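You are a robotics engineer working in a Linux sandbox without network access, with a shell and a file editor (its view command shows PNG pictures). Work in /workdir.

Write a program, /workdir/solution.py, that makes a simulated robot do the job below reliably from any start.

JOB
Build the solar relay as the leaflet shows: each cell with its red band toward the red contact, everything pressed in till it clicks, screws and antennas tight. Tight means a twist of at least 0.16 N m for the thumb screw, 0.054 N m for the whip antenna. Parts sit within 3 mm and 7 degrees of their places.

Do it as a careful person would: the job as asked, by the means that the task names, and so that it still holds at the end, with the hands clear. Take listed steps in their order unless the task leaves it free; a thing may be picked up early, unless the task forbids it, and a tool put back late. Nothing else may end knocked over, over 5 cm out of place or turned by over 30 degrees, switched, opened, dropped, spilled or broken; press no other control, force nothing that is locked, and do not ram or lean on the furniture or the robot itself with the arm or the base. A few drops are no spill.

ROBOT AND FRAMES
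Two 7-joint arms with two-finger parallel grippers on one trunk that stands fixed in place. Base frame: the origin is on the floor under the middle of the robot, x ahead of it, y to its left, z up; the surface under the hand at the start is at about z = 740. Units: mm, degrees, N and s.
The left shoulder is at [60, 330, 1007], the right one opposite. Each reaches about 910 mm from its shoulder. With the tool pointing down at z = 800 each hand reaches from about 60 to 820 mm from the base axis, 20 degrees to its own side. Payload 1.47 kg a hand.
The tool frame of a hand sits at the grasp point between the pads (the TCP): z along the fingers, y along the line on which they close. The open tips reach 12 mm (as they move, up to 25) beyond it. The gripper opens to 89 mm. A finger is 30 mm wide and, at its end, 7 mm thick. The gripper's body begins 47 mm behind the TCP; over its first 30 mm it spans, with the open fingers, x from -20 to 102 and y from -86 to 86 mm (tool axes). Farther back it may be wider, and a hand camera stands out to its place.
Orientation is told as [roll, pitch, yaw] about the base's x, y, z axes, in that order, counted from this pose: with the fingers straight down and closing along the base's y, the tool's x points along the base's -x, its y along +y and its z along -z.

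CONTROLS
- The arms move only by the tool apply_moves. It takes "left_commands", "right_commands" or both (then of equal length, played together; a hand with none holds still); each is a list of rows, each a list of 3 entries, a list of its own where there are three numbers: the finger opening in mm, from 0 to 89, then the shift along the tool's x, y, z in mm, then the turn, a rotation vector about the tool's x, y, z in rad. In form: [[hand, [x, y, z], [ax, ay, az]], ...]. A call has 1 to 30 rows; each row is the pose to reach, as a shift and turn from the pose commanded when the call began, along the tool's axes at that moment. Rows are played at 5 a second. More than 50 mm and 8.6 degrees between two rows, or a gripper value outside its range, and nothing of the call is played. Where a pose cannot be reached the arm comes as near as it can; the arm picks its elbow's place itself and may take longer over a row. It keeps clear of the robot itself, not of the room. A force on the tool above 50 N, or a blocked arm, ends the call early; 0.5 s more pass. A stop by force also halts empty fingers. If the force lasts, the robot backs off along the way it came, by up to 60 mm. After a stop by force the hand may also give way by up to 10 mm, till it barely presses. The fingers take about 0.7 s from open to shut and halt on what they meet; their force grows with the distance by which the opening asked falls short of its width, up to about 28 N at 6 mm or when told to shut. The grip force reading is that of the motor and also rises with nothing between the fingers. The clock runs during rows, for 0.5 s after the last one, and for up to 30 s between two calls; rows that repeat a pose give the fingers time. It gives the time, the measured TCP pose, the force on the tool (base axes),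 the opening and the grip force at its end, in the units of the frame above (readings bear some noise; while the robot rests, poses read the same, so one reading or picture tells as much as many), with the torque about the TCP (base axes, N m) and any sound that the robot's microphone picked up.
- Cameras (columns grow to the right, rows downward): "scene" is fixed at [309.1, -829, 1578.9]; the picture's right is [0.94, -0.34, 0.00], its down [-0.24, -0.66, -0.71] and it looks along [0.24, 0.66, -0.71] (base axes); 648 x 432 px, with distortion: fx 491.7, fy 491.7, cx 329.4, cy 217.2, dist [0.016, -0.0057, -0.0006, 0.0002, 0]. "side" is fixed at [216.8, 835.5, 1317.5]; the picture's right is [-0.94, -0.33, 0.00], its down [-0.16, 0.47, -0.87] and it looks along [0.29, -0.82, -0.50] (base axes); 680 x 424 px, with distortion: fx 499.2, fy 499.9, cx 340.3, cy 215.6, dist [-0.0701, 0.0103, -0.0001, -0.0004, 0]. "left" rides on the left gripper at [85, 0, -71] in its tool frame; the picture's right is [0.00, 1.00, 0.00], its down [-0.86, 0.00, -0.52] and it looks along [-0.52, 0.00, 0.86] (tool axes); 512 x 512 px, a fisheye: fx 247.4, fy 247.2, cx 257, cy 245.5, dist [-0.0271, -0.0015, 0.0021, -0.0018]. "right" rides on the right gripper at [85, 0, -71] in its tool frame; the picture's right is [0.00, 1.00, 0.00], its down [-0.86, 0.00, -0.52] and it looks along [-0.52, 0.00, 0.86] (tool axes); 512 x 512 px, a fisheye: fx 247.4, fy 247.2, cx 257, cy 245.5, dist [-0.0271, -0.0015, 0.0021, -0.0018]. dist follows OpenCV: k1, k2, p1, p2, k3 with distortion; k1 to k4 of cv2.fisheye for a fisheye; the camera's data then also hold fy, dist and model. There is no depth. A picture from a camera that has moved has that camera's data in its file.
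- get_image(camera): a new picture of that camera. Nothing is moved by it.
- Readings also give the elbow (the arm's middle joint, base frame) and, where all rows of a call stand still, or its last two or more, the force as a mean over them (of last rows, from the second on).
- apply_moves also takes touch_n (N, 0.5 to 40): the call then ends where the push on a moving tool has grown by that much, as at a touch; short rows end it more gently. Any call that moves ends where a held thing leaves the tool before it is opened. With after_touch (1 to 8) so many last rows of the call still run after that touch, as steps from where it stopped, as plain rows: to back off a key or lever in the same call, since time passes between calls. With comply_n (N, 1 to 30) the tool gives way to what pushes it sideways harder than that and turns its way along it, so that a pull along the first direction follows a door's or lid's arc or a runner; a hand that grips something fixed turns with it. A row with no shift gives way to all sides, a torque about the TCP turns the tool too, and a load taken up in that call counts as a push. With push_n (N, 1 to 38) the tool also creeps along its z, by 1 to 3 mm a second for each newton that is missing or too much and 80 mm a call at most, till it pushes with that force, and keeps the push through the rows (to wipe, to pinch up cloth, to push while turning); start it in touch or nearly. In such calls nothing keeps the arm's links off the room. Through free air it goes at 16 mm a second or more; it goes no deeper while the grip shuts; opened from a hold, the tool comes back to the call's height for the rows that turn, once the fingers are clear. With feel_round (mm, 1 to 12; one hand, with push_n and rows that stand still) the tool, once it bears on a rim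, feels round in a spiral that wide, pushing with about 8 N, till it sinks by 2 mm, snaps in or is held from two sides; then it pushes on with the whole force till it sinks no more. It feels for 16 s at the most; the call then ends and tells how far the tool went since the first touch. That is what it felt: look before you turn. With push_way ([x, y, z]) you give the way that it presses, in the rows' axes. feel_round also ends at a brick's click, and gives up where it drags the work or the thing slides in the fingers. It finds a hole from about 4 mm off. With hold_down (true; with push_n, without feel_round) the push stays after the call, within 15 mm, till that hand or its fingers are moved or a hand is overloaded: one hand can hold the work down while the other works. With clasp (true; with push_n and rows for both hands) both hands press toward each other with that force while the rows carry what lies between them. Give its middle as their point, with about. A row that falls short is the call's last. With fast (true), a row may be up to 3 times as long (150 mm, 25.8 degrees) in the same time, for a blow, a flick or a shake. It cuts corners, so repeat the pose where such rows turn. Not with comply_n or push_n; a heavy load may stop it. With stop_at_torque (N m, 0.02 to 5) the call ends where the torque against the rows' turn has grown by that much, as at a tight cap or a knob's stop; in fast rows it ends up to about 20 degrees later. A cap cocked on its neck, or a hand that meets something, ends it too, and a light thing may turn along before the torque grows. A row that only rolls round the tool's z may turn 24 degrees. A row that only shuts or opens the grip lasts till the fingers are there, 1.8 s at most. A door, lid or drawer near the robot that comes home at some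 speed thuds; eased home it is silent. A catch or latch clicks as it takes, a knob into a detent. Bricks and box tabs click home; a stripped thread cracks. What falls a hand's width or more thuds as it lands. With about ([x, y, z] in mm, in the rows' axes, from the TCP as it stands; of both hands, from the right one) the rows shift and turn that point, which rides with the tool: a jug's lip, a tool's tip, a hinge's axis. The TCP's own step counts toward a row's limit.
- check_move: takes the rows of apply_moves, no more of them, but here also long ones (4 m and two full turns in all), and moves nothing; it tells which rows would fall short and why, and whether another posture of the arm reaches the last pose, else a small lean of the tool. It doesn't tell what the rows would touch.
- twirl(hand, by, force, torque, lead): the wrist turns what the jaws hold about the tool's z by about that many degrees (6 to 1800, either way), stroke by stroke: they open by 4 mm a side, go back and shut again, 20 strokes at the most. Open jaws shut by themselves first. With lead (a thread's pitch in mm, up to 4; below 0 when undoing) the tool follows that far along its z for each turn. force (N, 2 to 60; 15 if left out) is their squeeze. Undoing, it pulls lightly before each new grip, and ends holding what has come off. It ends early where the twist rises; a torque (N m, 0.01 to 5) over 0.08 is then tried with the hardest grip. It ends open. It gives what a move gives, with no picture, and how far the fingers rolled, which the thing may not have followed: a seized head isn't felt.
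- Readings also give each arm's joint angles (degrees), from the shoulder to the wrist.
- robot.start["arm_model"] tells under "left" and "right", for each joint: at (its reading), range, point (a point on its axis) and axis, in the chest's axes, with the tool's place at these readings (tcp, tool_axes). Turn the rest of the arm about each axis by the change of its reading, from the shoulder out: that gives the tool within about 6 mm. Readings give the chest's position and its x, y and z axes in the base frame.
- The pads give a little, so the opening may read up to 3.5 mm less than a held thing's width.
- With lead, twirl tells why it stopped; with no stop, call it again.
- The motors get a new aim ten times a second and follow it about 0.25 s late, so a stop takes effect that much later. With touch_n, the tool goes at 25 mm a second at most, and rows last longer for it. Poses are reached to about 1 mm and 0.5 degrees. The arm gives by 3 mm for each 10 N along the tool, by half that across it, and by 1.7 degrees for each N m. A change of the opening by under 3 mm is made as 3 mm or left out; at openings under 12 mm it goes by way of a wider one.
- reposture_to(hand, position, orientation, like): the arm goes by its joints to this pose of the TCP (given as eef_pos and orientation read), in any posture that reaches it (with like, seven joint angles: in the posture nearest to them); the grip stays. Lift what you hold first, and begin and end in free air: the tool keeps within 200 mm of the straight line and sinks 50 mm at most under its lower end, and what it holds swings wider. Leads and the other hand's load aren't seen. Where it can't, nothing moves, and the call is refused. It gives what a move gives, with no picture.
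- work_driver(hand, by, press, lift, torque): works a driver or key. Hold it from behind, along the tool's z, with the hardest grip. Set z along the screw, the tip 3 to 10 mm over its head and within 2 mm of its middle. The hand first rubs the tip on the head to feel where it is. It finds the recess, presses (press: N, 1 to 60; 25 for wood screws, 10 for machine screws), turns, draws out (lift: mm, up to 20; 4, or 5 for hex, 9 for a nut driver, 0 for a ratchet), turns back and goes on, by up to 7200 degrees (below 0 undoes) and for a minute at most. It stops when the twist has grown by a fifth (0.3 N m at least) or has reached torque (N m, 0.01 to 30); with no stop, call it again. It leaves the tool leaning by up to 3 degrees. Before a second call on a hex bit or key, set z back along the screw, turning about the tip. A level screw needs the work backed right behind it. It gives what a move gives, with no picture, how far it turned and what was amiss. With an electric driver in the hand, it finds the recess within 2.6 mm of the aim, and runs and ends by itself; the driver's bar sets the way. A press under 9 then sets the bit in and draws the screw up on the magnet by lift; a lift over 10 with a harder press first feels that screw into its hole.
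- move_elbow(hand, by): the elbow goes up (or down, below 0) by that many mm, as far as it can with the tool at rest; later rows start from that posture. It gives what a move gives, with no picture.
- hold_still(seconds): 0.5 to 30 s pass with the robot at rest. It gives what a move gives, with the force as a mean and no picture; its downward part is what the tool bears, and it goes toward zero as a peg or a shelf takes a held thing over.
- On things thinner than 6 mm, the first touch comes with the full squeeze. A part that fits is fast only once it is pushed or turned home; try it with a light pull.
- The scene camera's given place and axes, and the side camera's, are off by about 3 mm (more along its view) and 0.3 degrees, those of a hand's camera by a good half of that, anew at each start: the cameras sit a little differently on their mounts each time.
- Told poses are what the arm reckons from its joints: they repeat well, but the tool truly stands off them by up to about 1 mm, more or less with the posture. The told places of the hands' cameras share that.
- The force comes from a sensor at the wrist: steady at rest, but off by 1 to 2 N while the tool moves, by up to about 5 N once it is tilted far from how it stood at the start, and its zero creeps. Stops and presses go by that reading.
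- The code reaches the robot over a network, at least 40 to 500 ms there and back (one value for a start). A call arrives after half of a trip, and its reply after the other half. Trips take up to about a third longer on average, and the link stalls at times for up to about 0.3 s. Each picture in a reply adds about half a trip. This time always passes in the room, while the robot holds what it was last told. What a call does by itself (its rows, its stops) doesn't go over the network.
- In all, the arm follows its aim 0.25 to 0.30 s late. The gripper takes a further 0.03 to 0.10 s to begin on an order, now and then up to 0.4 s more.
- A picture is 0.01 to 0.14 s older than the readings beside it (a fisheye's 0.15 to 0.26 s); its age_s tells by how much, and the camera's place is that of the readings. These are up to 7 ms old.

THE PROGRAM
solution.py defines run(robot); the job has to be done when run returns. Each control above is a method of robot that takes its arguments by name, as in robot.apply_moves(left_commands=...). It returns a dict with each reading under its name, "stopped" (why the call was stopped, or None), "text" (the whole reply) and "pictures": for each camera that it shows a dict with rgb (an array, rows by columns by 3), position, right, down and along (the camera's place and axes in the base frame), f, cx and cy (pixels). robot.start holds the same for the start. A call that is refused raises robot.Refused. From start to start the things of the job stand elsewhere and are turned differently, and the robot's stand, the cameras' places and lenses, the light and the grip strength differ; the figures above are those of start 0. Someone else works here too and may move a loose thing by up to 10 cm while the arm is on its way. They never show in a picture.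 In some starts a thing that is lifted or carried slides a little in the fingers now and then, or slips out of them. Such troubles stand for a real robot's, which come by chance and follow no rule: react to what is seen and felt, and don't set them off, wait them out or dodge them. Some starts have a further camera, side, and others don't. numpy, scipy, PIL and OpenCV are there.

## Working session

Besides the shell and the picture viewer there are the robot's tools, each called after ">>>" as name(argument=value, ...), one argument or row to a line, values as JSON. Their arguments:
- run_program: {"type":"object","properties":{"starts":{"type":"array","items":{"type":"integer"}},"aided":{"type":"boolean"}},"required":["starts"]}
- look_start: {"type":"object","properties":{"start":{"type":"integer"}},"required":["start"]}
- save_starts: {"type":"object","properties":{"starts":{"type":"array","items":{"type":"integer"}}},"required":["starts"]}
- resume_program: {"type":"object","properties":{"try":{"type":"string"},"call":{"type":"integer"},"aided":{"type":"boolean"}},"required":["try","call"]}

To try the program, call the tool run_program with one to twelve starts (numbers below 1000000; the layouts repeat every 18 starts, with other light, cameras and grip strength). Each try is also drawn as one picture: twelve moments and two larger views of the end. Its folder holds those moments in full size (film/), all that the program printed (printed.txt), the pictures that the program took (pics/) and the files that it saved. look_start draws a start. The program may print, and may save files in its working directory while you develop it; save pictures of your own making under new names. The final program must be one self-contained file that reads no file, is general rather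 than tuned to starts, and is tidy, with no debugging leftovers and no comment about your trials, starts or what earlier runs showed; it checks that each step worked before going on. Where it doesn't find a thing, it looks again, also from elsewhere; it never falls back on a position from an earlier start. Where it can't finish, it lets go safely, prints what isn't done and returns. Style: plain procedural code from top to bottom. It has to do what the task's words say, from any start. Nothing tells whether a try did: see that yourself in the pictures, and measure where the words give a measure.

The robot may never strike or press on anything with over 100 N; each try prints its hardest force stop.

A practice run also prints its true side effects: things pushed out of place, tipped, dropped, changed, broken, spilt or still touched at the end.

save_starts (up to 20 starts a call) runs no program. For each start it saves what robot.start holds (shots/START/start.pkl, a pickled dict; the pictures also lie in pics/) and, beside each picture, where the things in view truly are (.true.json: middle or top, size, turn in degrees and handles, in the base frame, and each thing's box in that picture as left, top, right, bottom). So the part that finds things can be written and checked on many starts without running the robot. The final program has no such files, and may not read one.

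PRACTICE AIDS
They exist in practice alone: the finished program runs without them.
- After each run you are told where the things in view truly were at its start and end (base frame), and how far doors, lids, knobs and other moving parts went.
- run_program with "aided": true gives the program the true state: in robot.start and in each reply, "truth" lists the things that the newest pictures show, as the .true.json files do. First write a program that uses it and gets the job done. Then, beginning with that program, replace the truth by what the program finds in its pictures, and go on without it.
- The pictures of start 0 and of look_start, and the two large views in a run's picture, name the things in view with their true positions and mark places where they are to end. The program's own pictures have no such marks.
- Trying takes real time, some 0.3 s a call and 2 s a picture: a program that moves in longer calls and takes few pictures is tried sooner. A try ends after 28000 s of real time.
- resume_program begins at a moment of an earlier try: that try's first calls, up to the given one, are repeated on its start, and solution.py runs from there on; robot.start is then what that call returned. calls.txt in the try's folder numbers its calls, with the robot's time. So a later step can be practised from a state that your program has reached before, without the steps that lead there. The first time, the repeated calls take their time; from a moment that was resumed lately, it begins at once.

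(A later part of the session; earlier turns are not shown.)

```bash
cd /workdir && cat src/35_things.py src/40_vision.py
```

```text
# ---------------------------------------------------------------- the things' measures

SOCKETS = dict(radio=(22, 26), position=(66, 26), charger=(22, -26), sensor=(66, -26))
PLUGS = dict(radio=(21, 15, 9), position=(17, 11, 11), charger=(23, 16, 6), sensor=(15, 8, 8))
CANS = dict(radio=(16, 17, 18.6), position=(17, 17, 18.6), charger=(16, 16, 19.6), sensor=(14, 18, 19.6))
CELL_BAYS = (-68, -30)
KEEPER_POSTS = ((-49, 22), (-49, -22))
RINGS = ((-11, 44), (-11, -44))
FUSE_SLOT = (-49, -48)
EARS = ((-103, -20), (103, -20))
JACKS = ((-74, 40), (74, 40))
VENT = (0, 45)
RACK_PEGS = (-46, -88)
FIXED = ("case0", "tray0", "rack0")
FURNITURE = ("bench", "room", "bin", "leaflet")


def wedge(x, y, measures, margin, zs, colour, **more):
    """A module's keyed plug, or with a margin its socket."""
    wide, narrow, deep = (measure / 2 + margin for measure in measures)
    return prism([(x - narrow, y - deep), (x + narrow, y - deep), (x + wide, y + deep), (x - wide, y + deep)],
                 *zs, colour, **more)


def module(kind, colour, can_colour):
    length, width, top = CANS[kind]
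    return [wedge(0, 0, PLUGS[kind], 0, (0, 8), "black"), block(0, 0, 28, 32, (8, 9.6), colour),
            block(0, 1.5, length, width, (9.6, top), can_colour)]


def case_solids():
    solids = [block(0, 0, 184, 114, (0, 4), "slate"), box((2, 86), (-48, 48), (6.5, 8.5), "board")]
    for side in (-1, 1):
        solids += [block(0, side * 58.5, 190, 3, (0, 19.5), "slate"), block(side * 93.5, 0, 3, 114, (0, 19.5), "slate"),
                   label(0, side * 58.5, 190, 3, 19.5, "pink"), label(side * 93.5, 0, 3, 114, 19.5, "pink")]
        solids += [rod(end * 88.5, side * 53.5, 5.6, (4, 25), "slate") for end in (-1, 1)]
    for x, y in EARS:
        solids += [rod(x, y, 18, (0, 20), "grey"), hole(x, y, 5.3, 20)]
    for x, y in RINGS:
        solids += [rod(x, y, 22.3, (4, 15.6), "white"), hole(x, y, 16.7, 15.6, "slate")]
    for x in CELL_BAYS:
        solids += [label(x, 11, 14, 14, 4, "red"), label(x, -11, 14, 14, 4, "black"), label(x, -7.5, 10, 5, 4.1, "white"),
                   block(x, 36, 18, 6, (4, 26), "red"), block(x, -36, 18, 6, (4, 26), "black")]
        solids += [block(x, y, 24, 8, (4, 12), "black") for y in (-22, 22)]
    for x, y in KEEPER_POSTS:
        solids += [block(x, y, 10, 10, (4, 27), "black"), block(x, y, 5.2, 5.2, (27, 36), "black")]
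    for name, (x, y) in SOCKETS.items():
        solids += [wedge(x, y, PLUGS[name], 2, (8.5, 15.7), "black")]
    return solids + [block(*FUSE_SLOT, 22.4, 9, (4, 18.3), "black")]


def lid_solids():
    solids = [block(0, 0, 188.8, 118.8, (0, 30), "grey"), block(0, 0, 26, 20, (30, 49), "grey"),
              block(0, 0, 26, 20, (49, 50), "grey", taper=0.91),
              rod(*VENT, 16, (30, 36.5), "grey"), hole(*VENT, 10.5, 36.5, "grey")]
    for x, y in EARS:
        solids += [rod(x, y, 16.7, (0, 30), "grey"), hole(x, y, 6, 30)]
    for x, y in JACKS:
        solids += [rod(x, y, 10, (30, 32), "brass"), rod(x, y, 6, (32, 38), "brass")]
    return solids


def tray_solids():
    nests = [wedge(x, -45.5, PLUGS[kind], 2.5, (6, 13), "slate", place=turn("z", -90))
             for kind, x in zip(SOCKETS, (-69, -23, 23, 69))]
    for y in (20.5, 67):
        nests += [block(x, y, 9, 26, (6, 21), "slate") for x in (3.4, 45.6)]
        nests += [block(x, y, 3.5, 12, (6, 19), "slate") for x in (-9.7, 58.6)]
    nests += [rod(45, y, 21.5, (6, 14), "slate") for y in (-28, -71)] + [block(1.8, -49, 7.4, 20, (6, 13), "slate")]
    return [block(0, 0, 136, 185.5, (0, 6), "slate")] + nests


def leaflet_solids():
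    return [box((0, 297), (-210, 210), (-3, 0), "paper", place=shift(z=4) @ turn("y", -61)),
            prism([(8, 0), (195, 0), (145, 245)], -207, 207, "grey", place=turn("x", 90))]


def room_solids():
    """The wall behind the bench and the bin on the next bench, from the middle of the bench's top."""
    return [box((400, 440), (-800, 900), (0, 700), "grey"), box((240, 388), (625, 880), (0, 125), "yellow")]


def all_solids():
    return dict(
        case=case_solids(), lid=lid_solids(), tray=tray_solids(),
        radio=module("radio", "blue", "steel"), position=module("position", "purple", "steel"),
        charger=module("charger", "red", "black"), sensor=module("sensor", "yellow", "steel"),
        cell=[rod(0, 0, 18, (-32.5, -19.5), "teal"), rod(0, 0, 18, (-19.5, -12.5), "black"),
              rod(0, 0, 18, (-12.5, 12.5), "teal"), rod(0, 0, 18, (12.5, 19.5), "red"), rod(0, 0, 18, (19.5, 32.5), "teal"),
              hole(0, 0, 13, 32.5, "steel"), hole(0, 0, 13, -32.5, "steel")],
        fuse=[block(0, 0, 16, 3, (0, 7.5), "steel"), block(0, 0, 19, 6, (7.5, 20), "orange")],
        capsule=[rod(0, 0, 16, (0, 4.3), "cream"), rod(0, 0, 16, (4.3, 6.8), "slate"), rod(0, 0, 16, (6.8, 23.2), "cream"),
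                 rod(0, 0, 16, (23.2, 25.7), "slate"), rod(0, 0, 16, (25.7, 30), "cream")],
        keeper=[block(0, 0, 62, 13, (0, 12), "white"), label(0, 0, 5.6, 5.6, 0, "grey")],
        screw=[rod(0, 0, 5, (0, 36.3), "steel"), rod(0, 0, 12, (36.3, 40), "steel"), rod(0, 0, 22.6, (40, 52), "black")],
        vent=[rod(0, 0, 8.5, (0, 6), "green"), rod(0, 0, 18, (6, 16), "green"), rod(0, 0, 18, (16, 18), "green", taper=0.83)],
        panel=[block(0, 0, 30, 24, (0, 11), "black"), block(0, 0, 112, 56, (11, 17), "slate"),
               label(0, 0, 106, 50, 17, "navy")],
        leaflet=leaflet_solids(), bin=[block(0, 0, 148, 240, (0, 125), "green")], room=room_solids(),
        bench=[block(0, 0, 800, 1200, (-2, 0), "mat")],
        unseen=[box((270, 1100), (-1000, 700), (0, 125), "grey"), box((790, 1100), (-1000, 700), (0, 280), "grey")],
        antenna=[rod(0, 0, 14, (0, 7), "brass"), rod(0, 0, 13, (7, 30), "black"), rod(0, 0, 10.2, (30, 94), "black", taper=0.88)],
        rack=[block(0, 0, 50, 206, (0, 5.5), "slate"), rod(0, 88, 11.5, (5.5, 46), "slate"),
              rod(0, 40, 11.5, (5.5, 46), "slate"), rod(0, -4, 15, (5.5, 13), "slate")],
    )


def all_seats():
    """The leaflet's steps in their order: each part's kind and its pose in the case."""
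    seats = [(kind, shift(x, y, 8.5)) for kind, (x, y) in SOCKETS.items()]
    seats += [("fuse", shift(*FUSE_SLOT, 12))] + [("cell", shift(x, 0, 17) @ turn("x", -90)) for x in CELL_BAYS]
    seats += [("capsule", shift(x, y, 4)) for x, y in RINGS] + [("keeper", shift(x, y, 27)) for x, y in KEEPER_POSTS]
    seats += [("lid", shift(z=20))] + [("screw", shift(x, y, 14)) for x, y in EARS]
    seats += [("panel", shift(z=59)), ("vent", shift(*VENT, 50.5))]
    return seats + [("antenna", shift(x, y, 52)) for x, y in JACKS]


@functools.cache
def rests(kind):
    """The ways in which a thing can lie on a level top, with its middle over the origin."""
    tilts = dict(cell=[("x", 90)], fuse=[("x", 90)], screw=[("x", 90), ("x", 78), ("x", 180)], capsule=[("x", 0), ("x", 90)],
                 keeper=[("x", 0), ("x", 90), ("x", 180)], vent=[("x", 0), ("x", 90), ("x", 180)],
                 antenna=[("x", 0), ("x", 91)], panel=[("x", 0), ("x", 180)]).get(kind, [("x", 0)])
    if kind in SOCKETS:
        tilts += [("x", 35), ("x", -35), ("x", 180), ("x", 132), ("x", -124), ("y", 121), ("y", -121)]
    part, poses = STATE["models"][kind], []
    for tilt in tilts:
        pose = turn(*tilt) @ shift(*-part["middle"])
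        poses.append(lifted(pose, -carry(pose, part["corners"])[:, 2].min()))
    return poses


def look_alikes(kind):
    """Turns about a thing's middle that change its looks only a little."""
    count = 4 if kind in (*SOCKETS, "keeper") else 2 if kind in ("lid", "tray") else 1
    return [turn("x" if kind == "keeper" else "z", 360 * k / count) for k in range(count)]


def tips(opening):
    """How far the fingertips stand beyond the TCP."""
    return math.sqrt(55 ** 2 - (opening / 2 - 9) ** 2) - 30.3


def finger_solids(opening):
    """The ends of both fingers in the tool frame: pad, plate and rib."""
    end, inner = tips(opening), opening / 2 + 0.2
    bends = np.radians([0, 30, 60, 90])
    solids = []
    for side in (np.eye(4), turn("z", 180)):
        for radius, ys in ((3.1, (-inner - 1.9, -inner)), (4.5, (-inner - 6.6, -inner - 1.9))):
            corner = np.c_[11.5 + radius * np.cos(bends), end - 4.5 + radius * np.sin(bends)]
            half = np.r_[[(11.5 + radius, end - 34)], corner]
            solids.append(prism(np.r_[half, half[::-1] * [-1, 1]], *ys, "black", place=side @ turn("x", 90)))
        solids.append(box((-8, 8), (inner + 6.6, inner + 13.6), (end - 34, end - 12), "black", place=side))
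    return solids


def hand_boxes(opening):
    """The gripper behind its fingers' ends, without the camera."""
    end, inner = tips(opening), opening / 2
    outer = 59 + 0.32 * opening
    boxes = [((-27, 30), (-53, 53), (-80, -44)), ((-38, 38), (-54, 54), (-230, -80)), ((-59, -38), (-22, 22), (-120, -80))]
    for side in (-1, 1):
        boxes += [((-16, 16), sorted((side * inner, side * (inner + 21))), (end - 70, end - 32)),
                  ((-10, 10), sorted((side * (inner + 20), side * outer)), (end - 95, end - 45))]
    return boxes


def hand_shape(opening, fingers=True):
    return shape([box(*sides, "black") for sides in hand_boxes(opening)] + (finger_solids(opening) if fingers else []))


def box_points(sides, pitch):
    """A grid of points on the faces of a box."""
    lines = [np.linspace(low, high, math.ceil((high - low) / pitch) + 1) for low, high in sides]
    points = np.stack(np.meshgrid(*lines), -1).reshape(-1, 3)
    return points[(points[:, :, None] == np.array(sides)).any((1, 2))]


@functools.cache
def hand_points(opening):
    """Points on the fingers' ends, and on the rest of the hand with its camera."""
    end, inner = tips(opening), opening / 2
    finger = np.r_[box_points(((-15, 15), (inner + 0.5, inner + 7), (end - 7, end)), 3.8),
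                   box_points(((-15, 15), (inner + 0.5, inner + 7), (end - 32, end - 12)), 7),
                   box_points(((-8, 8), (inner + 7, inner + 13.5), (end - 32, end - 12)), 7)]
    camera = [((73, 112), (-16, 16), (-100, -62)), ((30, 95), (-12, 12), (-150, -100))]
    body = np.concatenate([box_points(sides, 15) for sides in hand_boxes(opening) + camera])
    return np.r_[finger, finger * [1, -1, 1]], body


def all_models():
    return {kind: model_of(solids, 10 if kind in ("bench", "room", "unseen", "leaflet") else 2.5)
            for kind, solids in all_solids().items()}


# ---------------------------------------------------------------- pictures

MOUNT = shift(85, 0, -71) @ turn("y", -31.1) @ turn("z", 90)


def colour_tables():
    """For each colour, how well each of 32^3 pixel values fits it in some light."""
    cube = (np.indices((32, 32, 32)).reshape(3, -1).T * 8 + 4).astype(np.float32)
    tables = []
    for colour, dim, bright, sheen in COLOURS.values():
        best = np.full(len(cube), np.inf, np.float32)
        for light, white in itertools.product(np.linspace(dim, bright, 14), np.linspace(0, sheen, 5 if sheen else 1)):
            off = cube - np.minimum(np.array(colour) * light + white * np.array([1, 0.97, 0.9]), 252).astype(np.float32)
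            level = off.mean(1, keepdims=True)
            best = np.minimum(best, ((off - level) ** 2).sum(1) / 8 ** 2 + level[:, 0] ** 2 / 10 ** 2)
        tables.append(np.exp(-best / 2))
    return np.array(tables)


def bins(rgb):
    levels = np.clip(rgb, 0, 255).astype(np.int32) >> 3
    return levels[..., 0] * 1024 + levels[..., 1] * 32 + levels[..., 2]


def pixels(view, points):
    """Where points in the camera's frame show in its fisheye picture."""
    x, y, z = points[..., 0], points[..., 1], points[..., 2]
    off = np.sqrt(x * x + y * y) + 1e-9
    angle = np.arctan2(off, z)
    square = angle * angle
    k = [float(value) for value in view["dist"]]
    scale = angle * (1 + square * (k[0] + square * (k[1] + square * (k[2] + square * k[3])))) / off
    return np.stack([float(view["cx"]) + float(view["f"]) * x * scale, float(view["cy"]) + float(view["fy"]) * y * scale], -1)


def rays(view, places):
    """The directions in the camera's frame that pixels look along."""
    x, y = (places[..., 0] - view["cx"]) / view["f"], (places[..., 1] - view["cy"]) / view["fy"]
    bent = np.hypot(x, y) + 1e-9
    angle, k = bent, view["dist"]
    for _ in range(5):
        square = angle * angle
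        angle = bent / (1 + square * (k[0] + square * (k[1] + square * (k[2] + square * k[3]))))
    return np.stack([x / bent * np.sin(angle), y / bent * np.sin(angle), np.cos(angle)], -1)


def sample(image, places):
    flat = places.reshape(len(places), -1, 2).astype(np.float32)
    values = cv2.remap(image, flat[..., 0], flat[..., 1], cv2.INTER_LINEAR, borderMode=cv2.BORDER_REPLICATE)
    return values.reshape(places.shape[:-1] + image.shape[2:])


def framed(view, places):
    return np.hypot(places[..., 0] - 255.5, places[..., 1] - 255.5) < 246


def covered(view, points, screens):
    """Which points (camera frame) lie behind the screens, a list of (model, pose in the base frame)."""
    hidden = np.zeros(len(points), bool)
    ranges = np.linalg.norm(points, axis=1)
    for model, pose in screens:
        local = inverse(pose) @ view["camera"]
        ways = (points / ranges[:, None]) @ local[:3, :3].T
        middle = model["middle"] - local[:3, 3]
        near = ~hidden & (middle @ middle - np.maximum(ways @ middle, 0) ** 2 < model["radius"] ** 2)
        if near.any():
            hidden[near] = cast(model, local[:3, 3], ways[near])[0] < ranges[near] - 1.0
    return hidden


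def outline(view, model, pose, screens):
    """The model's edge points that show: model points, pixels, normals there, and the colours on both sides."""
    edges = model["edges"]
    seen = inverse(view["camera"]) @ pose
    eye = inverse(seen)[:3, 3]
    edges = edges[facing(edges, unit(eye - edges[:, :3])) & framed(view, pixels(view, carry(seen, edges[:, :3])))]
    points = carry(seen, edges[:, :3])
    edges = edges[~covered(view, points + 0.6 * unit(points), [(model, pose)])
                  & ~covered(view, points, screens + [view["hand"]])]
    points = carry(seen, edges[:, :3])
    places = pixels(view, points)
    normals = unit(pixels(view, carry(seen, edges[:, :3] + 0.1 * edges[:, 3:6])) - places)[:, ::-1] * [1, -1]
    sides, keep = [], np.ones(len(edges), bool)
    for sign in (-1, 1):
        beside = rays(view, places + sign * 1.3 * normals)
        depth, first = cast(model, eye, beside @ seen[:3, :3])
        sides.append(np.where(np.isinf(depth), -1, model["colours"][first]))
        beside = rays(view, places + sign * 2.5 * normals)
        keep &= ~covered(view, beside * np.linalg.norm(points, axis=1, keepdims=True), [view["hand"]])
    keep &= (sides[0] >= 0) | (sides[1] >= 0)
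    return dict(points=edges[keep, :3], places=places[keep], normals=normals[keep], before=sides[0][keep],
                after=sides[1][keep], solid=edges[keep, 12].astype(int))


def match_edges(view, model, pose, reach, screens):
    """Looks across each edge point, up to reach pixels, for the step in colour that the model expects."""
    found = outline(view, model, pose, screens)
    found["view"] = view
    count = len(found["points"])
    if count == 0:
        return dict(found, targets=np.zeros((0, 2)), weights=np.zeros(0), offsets=np.zeros(0), worth=np.zeros(0))
    steps = np.arange(-reach - 1.5, reach + 1.6, 0.5)
    lines = found["places"][:, None] + steps[:, None] * found["normals"][:, None]
    along = found["normals"][:, None, ::-1] * [1, -1]
    profile = sum(sample(view["image"], lines + side * along) for side in (-1, 0, 1)) / 3
    slope = np.linalg.norm(profile[:, 2:] - profile[:, :-2], axis=2) / (0.5 + profile[:, 1:-1].mean(2) / 240)
    kinds = bins(profile)
    before, after = found["before"][:, None], found["after"][:, None]
    fit_before = np.where(before >= 0, STATE["tables"][before, kinds[:, :-6]], 1 - 0.5 * STATE["tables"][after, kinds[:, :-6]])
    fit_after = np.where(after >= 0, STATE["tables"][after, kinds[:, 6:]], 1 - 0.5 * STATE["tables"][before, kinds[:, 6:]])
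    here, left, right = slope[:, 2:-2], slope[:, 1:-3], slope[:, 3:-1]
    scores = (here >= left) * (here >= right) * np.maximum(here - 5, 0) / (here + 15) * (0.2 + 0.8 * fit_before) * (0.2 + 0.8 * fit_after)
    best = np.arange(count), (scores / (1 + (steps[3:-3] / reach) ** 2)).argmax(1)
    bend = np.maximum(2 * here[best] - left[best] - right[best], 1e-3)
    found["offsets"] = steps[3:-3][best[1]] + np.clip(0.25 * (right[best] - left[best]) / bend, -0.25, 0.25)
    found["targets"] = found["places"] + found["offsets"][:, None] * found["normals"]
    found["worth"] = np.where(found["before"] == found["after"], 0.3, 1.0)
    found["weights"] = scores[best] * found["worth"]
    return found


def misses(found, seen):
    """Pixel distances of the matched edges when the model stands at seen in the camera's frame."""
    return ((pixels(found["view"], carry(seen, found["points"])) - found["targets"]) * found["normals"]).sum(1)


def adjust(residuals, weights, start, leeway, width):
    """Robust least squares; leeway says how far each value may be from 0."""
    values = np.array(start, float)
    for _ in range(4):
        now = residuals(values)
        slopes = np.array([(residuals(values + step) - now) / 1e-3 for step in np.diag(leeway) * 1e-3]).T
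        trust = weights / (1 + (now / width) ** 2) ** 2
        values -= leeway * np.linalg.solve(slopes.T @ (trust[:, None] * slopes) + np.eye(len(values)),
                                           slopes.T @ (trust * now) + values / leeway)
    return values


def fit(sights, pose, leeway, reaches=(6, 4, 2.5, 1.5), axes=np.eye(4)):
    """Moves a model till its edges lie on the pictures' edges. A sight is a view, the model and what may hide it;
    leeway is in mm and degrees along and about the axes. Gives the pose and the share of edges borne out."""
    pivot = shift(*carry(pose, sights[0][1]["middle"]))
    pivot[:3, :3] = axes[:3, :3]
    local = inverse(pivot) @ pose
    leeway = np.r_[leeway[:3], np.radians(leeway[3:])]
    values = np.zeros(6)
    frames = [inverse(view["camera"]) @ pivot for view, _, _ in sights]

    def residuals(six):
        moved = twist(six) @ local
        return np.concatenate([misses(found, frame @ moved) for found, frame in zip(founds, frames)])

    for reach in reaches:
        founds = [match_edges(view, shown, pivot @ twist(values) @ local, reach, hiding) for view, shown, hiding in sights]
        weights = np.concatenate([found["weights"] for found in founds])
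        values = adjust(residuals, weights, values, leeway, 0.6 * reach)
    worth = np.concatenate([found["worth"] for found in founds])
    support = (np.minimum(weights / 0.4, worth) * np.exp(-residuals(values) ** 2 / 1.2)).sum() / (worth.sum() + 5)
    return pivot @ twist(values) @ local, support
```

```bash
cd /workdir && cat src/50_room.py src/55_motion.py src/57_look.py
```

```text
# ---------------------------------------------------------------- room for the hands

MAP_CORNER = np.array([0, -1150])
MAP_SIZE = np.array([1200, 2000])


def add(kind, pose):
    name = kind + str(sum(thing["kind"] == kind for thing in STATE["things"].values()))
    STATE["things"][name] = dict(name=name, kind=kind, pose=pose, hand=None, parts=[], misses=[])
    return STATE["things"][name]


def model(thing):
    return STATE["models"][thing["kind"]]


def middle(thing):
    return carry(thing["pose"], model(thing)["middle"])


def standing(*without):
    """The things whose places are known, but for those in a hand and the given ones."""
    return [thing for thing in STATE["things"].values()
            if thing["pose"] is not None and thing["hand"] is None and not any(thing is other for other in without)]


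def tops_of(piece, pose, cells):
    origins = carry(inverse(pose), np.c_[cells + MAP_CORNER, np.full(len(cells), 2000.0)])
    return 2000 - cast(piece, origins, -pose[None, 2, :3])[0]


@functools.lru_cache(200)
def footprint(kind, numbers):
    """For each solid of a thing at a pose: where its patch of the height map begins, and the heights."""
    pose, patches = np.reshape(numbers, (4, 4)), []
    for piece in STATE["models"][kind]["pieces"]:
        corners = carry(pose, piece["corners"])[:, :2] - MAP_CORNER
        low = np.clip(corners.min(0).astype(int) - 1, 0, MAP_SIZE - 1)
        high = np.clip(corners.max(0).astype(int) + 3, low + 1, MAP_SIZE)
        tops = in_batches(functools.partial(tops_of, piece, pose), np.indices(high - low).reshape(2, -1).T + low, 50000)
        patches.append((low, tops.reshape(high - low)))
    return patches


def relief(things):
    """Height maps of these things on the table: as they are, and grown sideways by 4 and by 14 mm."""
    heights = np.full(MAP_SIZE, TABLE, np.float32)
    for thing in things:
        for (x, y), tops in footprint(thing["kind"], tuple(thing["pose"].flat)):
            patch = heights[x:x + tops.shape[0], y:y + tops.shape[1]]
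            np.maximum(patch, tops, out=patch)
    near = cv2.dilate(heights, cv2.getStructuringElement(cv2.MORPH_ELLIPSE, (9, 9)))
    return heights, near, cv2.dilate(near, np.ones((19, 19), np.uint8))


def above(heights, points):
    """How far the lowest of each row of points stays above a height map."""
    cells = np.clip((points[..., :2] - MAP_CORNER + 0.5).astype(int), 0, MAP_SIZE - 1)
    return (points[..., 2] - heights[cells[..., 0], cells[..., 1]]).min(-1)


def headroom(heights, poses, points):
    """For each pose: how far the points that it carries stay above a height map."""
    poses, points = np.asarray(poses, np.float32).reshape(-1, 4, 4), points.astype(np.float32)
    return in_batches(lambda some: above(heights, carried(some, points)), poses, 200000 // len(points))


def arm_room(maps, hand, joints):
    """How far the wrist and forearm stay above everything."""
    places = chain(hand, joints)[1]
    spine = np.stack([places[:, 4] + share * (places[:, 3] - places[:, 4]) for share in (0, 0.2, 0.4, 0.7)], 1)
    around = np.array([(50, 0, -20), (-50, 0, -20), (0, 50, -20), (0, -50, -20), (0, 0, -58)])
    return above(maps[2], (spine[:, :, None] + around).reshape(len(joints), 20, 3))


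def held(hand):
    return next((thing for thing in STATE["things"].values() if thing["hand"] == hand), None)


def travel_points(hand):
    """Points on the hand as it is now, and on what it holds."""
    fingers, body = hand_points(round(opening(hand)))
    points = [fingers[::3], body]
    thing = held(hand)
    if thing is not None:
        points.append(carry(thing["hold"], model(thing)["skin"]["points"][::3]))
    return np.concatenate(points)


# ---------------------------------------------------------------- moving

class Trouble(Exception):
    """A step went wrong in a way that a new look and a new try may mend."""


class Refusal(Trouble):
    """The robot would not play a call; nothing moved."""


def order(control, **arguments):
    """Calls a control and keeps its readings."""
    try:
        reply = getattr(STATE["robot"], control)(**arguments)
    except STATE["robot"].Refused as refusal:
        raise Refusal(f"{control} was refused: {refusal}") from refusal
    STATE["now"] = {**STATE["now"], **reply}
    STATE["heard"] += str(reply.get("heard") or "")
    return reply


def tool(hand):
    pose = shift(*STATE["now"][hand + "_eef_pos"])
    pose[:3, :3] = Rotation.from_euler("xyz", STATE["now"][hand + "_orientation"], degrees=True).as_matrix()
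    return pose @ DOWN


def opening(hand):
    return float(np.clip(STATE["now"][hand + "_opening"], 0, 89))


def force(hand):
    return STATE["now"][hand + "_force"] - STATE["tare"][hand]


def tare(hand):
    STATE["tare"][hand] = np.array(STATE["now"][hand + "_force"])


def rows_to(hand, goals, step, rest=0):
    """Rows along straight lines from the tool's measured pose through the goals."""
    poses = [tool(hand)]
    for goal in goals:
        length, angle = apart(poses[-1], goal)
        poses += list(between(poses[-1], goal, max(1, math.ceil(length / step), math.ceil(angle / 8))))
    sixes = [untwist(inverse(poses[0]) @ pose) for pose in poses[1:] + poses[-1:] * rest]
    return [[STATE["grip"][hand], six[:3].tolist(), six[3:].tolist()] for six in sixes]


def move(hand, *goals, step=35, rest=0, **options):
    while len(rows_to(hand, goals, step, rest)) > 30 and step < 45:
        step *= 1.1
    reply = order("apply_moves", **{hand + "_commands": rows_to(hand, goals, step, rest)}, **options)
    check_load(hand)
    return reply


def check_load(hand):
    """Notices a part that has left the fingers."""
    thing = held(hand)
    if thing is not None and opening(hand) < 0.45 * thing["width"]:
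        thing.update(hand=None, pose=None, last=tool(hand) @ thing["hold"])
        raise Trouble(f"the {thing['name']} slipped out of the fingers")


def glide(hand, *goals, step=35):
    """A move through free air."""
    reply = move(hand, *goals, step=step)
    if reply["stopped"]:
        raise Trouble("a move was stopped: " + reply["stopped"])


def settle(hand, goal):
    for _ in range(3):
        length, angle = apart(tool(hand), goal)
        if length < 0.7 and angle < 0.4:
            return
        glide(hand, goal, step=15)
    if apart(tool(hand), goal)[0] > 2.5:
        raise Trouble("the arm falls short of its goal")


def set_grip(hand, width):
    STATE["grip"][hand] = float(width)
    order("apply_moves", **{hand + "_commands": [[float(width), [0, 0, 0], [0, 0, 0]]]})


def swing(hand, pose, joints, halvings=3):
    """Goes to a pose along a straight line in joint angles; in stages, if the robot will not do it at once."""
    angles = Rotation.from_matrix((pose @ DOWN)[:3, :3]).as_euler("xyz", degrees=True)
    try:
        reply = order("reposture_to", hand=hand, position=pose[:3, 3].tolist(), orientation=angles.tolist(),
                      like=joints.tolist())
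    except Refusal:
        if not halvings:
            return glide(hand, pose)
        halfway = (STATE["now"][hand + "_joint angles"] + joints) / 2
        swing(hand, chain(hand, halfway[None])[0][0], halfway, halvings - 1)
        return swing(hand, pose, joints, halvings - 1)
    check_load(hand)
    if reply["stopped"]:
        raise Trouble("a swing was stopped: " + reply["stopped"])


def ways_out(hand, pose, maps, points):
    """Poses above and nearer to the shoulder that a straight move reaches: pose, joint angles, detour."""
    inward = (STATE["arms"][hand]["point"][0] - pose[:3, 3]) * [1, 1, 0]
    spare = max(np.linalg.norm(inward) - 380, 0)
    steps = [(0, 0), (20, 0), (45, 0), (75, 0), (110, 0), (45, 40), (80, 70), (130, 60), (130, 170), (190, 260)]
    poses = [shift(*(rise * UP + min(pull, spare) * unit(inward))) @ pose for rise, pull in steps]
    joints, costs = postures(hand, poses)
    least = min(headroom(maps[1], pose, points)[0] - 1, 8)
    return [(end, angles, rise + pull / 2) for end, angles, cost, (rise, pull) in zip(poses, joints, costs, steps)
            if np.isfinite(cost) and headroom(maps[1], between(pose, end, 20), points).min() > least]


def swing_is_clear(hand, start, end, maps, points):
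    joints = np.linspace(start, end, 40)
    poses = chain(hand, joints)[0]
    places = poses[:, :3, 3]
    bulge = np.linalg.norm(places - np.linspace(places[0], places[-1], 40), axis=1).max()
    return (bulge < 170 and places[:, 2].min() > min(places[0, 2], places[-1, 2]) - 40
            and headroom(maps[2], poses, points).min() > 18 and arm_room(maps, hand, joints).min() > 15)


def travel(hand, goal):
    """Takes the tool to a pose in free air, passing over everything no higher than is needed."""
    for other in HANDS:
        if other != hand and not STATE["aside"][other]:
            park(other)
    STATE["aside"][hand] = False
    go_over(hand, goal)


def go_over(hand, goal):
    maps, points = relief(standing()), travel_points(hand)
    here, now = tool(hand), np.array(STATE["now"][hand + "_joint angles"])
    ends = ways_out(hand, goal, maps, points)
    if not ends:
        raise Trouble("a pose is out of reach")
    least = min(headroom(maps[1], [here, goal], points).min() - 1, 10)
    if (np.abs(ends[0][1] - now).max() < 25 and apart(here, goal)[0] < 160
            and headroom(maps[1], between(here, goal, 25), points).min() > least):
        return glide(hand, goal)
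    starts = ways_out(hand, here, maps, points)
    followed = solve(hand, [start for start, _, _ in starts], seeds=[now] * len(starts))[0] if starts else []
    starts = [(start, angles, detour) for (start, _, detour), angles in zip(starts, followed)] + [(here, now, 1)]
    for start, end in sorted(itertools.product(starts, ends), key=lambda pair: pair[0][2] + pair[1][2]):
        if swing_is_clear(hand, start[1], end[1], maps, points):
            if start[2] > 1:
                glide(hand, start[0])
            swing(hand, *end[:2])
            if end[2] > 0:
                glide(hand, goal, step=25)
            return
    raise Trouble("there is no clear way")


def park(hand):
    side = 1 if hand == "left" else -1
    go_over(hand, shift(330, side * 540, 1000) @ turn("z", 180 + side * 20) @ DOWN)
    STATE["aside"][hand] = True


# ---------------------------------------------------------------- looking

def view_from(hand, picture):
    view = {key: picture[key] for key in ("f", "fy", "cx", "cy", "dist")}
    view.update(side=hand, tool=tool(hand), opening=opening(hand), camera=tool(hand) @ STATE["mounts"][hand],
                hand=(hand_shape(opening(hand)), tool(hand)), rgb=picture["rgb"],
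                loads=[(held(side), tool(side) @ held(side)["hold"]) for side in HANDS if held(side) is not None])
    balance(view)
    return view


def balance(view):
    """Takes the camera's colour cast out of a picture and brings the table in it to the usual brightness."""
    view["image"] = (view["rgb"] * STATE["casts"][view["side"]]).astype(np.float32)
    some = view["image"][10:350:4, 30:480:4].reshape(-1, 3) + 1
    red, green, blue = some.T
    table = green[(np.abs(red / green - 1.11) < 0.09) & (np.abs(blue / green - 0.81) < 0.07) & (green > 60)]
    if len(table) > 200:
        view["image"] *= 160 / float(np.percentile(table, 60))


def find_cast(hand, views):
    """Finds a camera's colour cast from the mat, which covers the far half of the table."""
    spots = np.array(list(itertools.product(range(600, 780, 12), range(-600, 300, 12), [TABLE])))
    colours = []
    for view in views:
        points = carry(inverse(view["camera"]), spots)
        points = points[framed(view, pixels(view, points)) & ~covered(view, points, [view["hand"]])]
        if len(points):
            colours.append(sample(view["rgb"], pixels(view, points)) + 1.0)
    colours = np.concatenate(colours)
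    STATE["casts"][hand] = np.divide(COLOURS["mat"][0], 156) / np.median(colours / colours[:, 1:2], 0)
    for view in views:
        balance(view)


def look(hand):
    time.sleep(0.5)
    return view_from(hand, order("get_image", camera=hand)["pictures"][hand])


def calibrate(hand, views):
    """Finds how the camera sits on its mount from where the fingers show."""
    fingers = {width: model_of(finger_solids(width), 1.5) for width in {round(view["opening"], 1) for view in views}}
    sights = [(dict(view, camera=MOUNT, hand=(hand_shape(view["opening"], fingers=False), np.eye(4))),
               fingers[round(view["opening"], 1)], []) for view in views]
    pose, support = fit(sights, np.eye(4), [3, 3, 3, 0.3, 0.3, 0.3], (12, 8, 5, 3, 2, 1.5))
    STATE["mounts"][hand] = inverse(pose) @ MOUNT
    for view in views:
        view["camera"] = view["tool"] @ STATE["mounts"][hand]
    return support


def built_twins(thing):
    """The poses of the things of the same kind that are built in already."""
    return [case["pose"] @ seat for case in standing(thing) for kind, seat in case["parts"] if kind == thing["kind"]]


def screens(view, thing):
    """What may hide a thing in a view: its twins, the other things that stand about, and what the hands held then."""
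    things = [(other, other["pose"]) for other in standing(thing)] + view["loads"]
    return ([(model(thing), pose) for pose in built_twins(thing)]
            + [(model(other), pose) for other, pose in things if other is not thing])


def viewpoints(hand, target, distance, maps):
    """Tool poses that put a point in the clear part of the hand's picture, and a cost for each."""
    aim = DOWN @ inverse(shift(*carry(MOUNT, [0, -0.2 * distance, distance])))
    poses = np.array([shift(*target) @ turn("z", yaw) @ turn("y", tilt) @ aim
                      for yaw in range(0, 360, 20) for tilt in (-15, 0, 20, 40, 55)])
    joints, costs = postures(hand, poses)
    room = np.minimum(headroom(maps[2], poses, travel_points(hand)), arm_room(maps, hand, joints))
    costs += np.abs(joints - STATE["now"][hand + "_joint angles"]).max(1) / 150
    return poses, np.where(room > 20, costs, np.inf)
```

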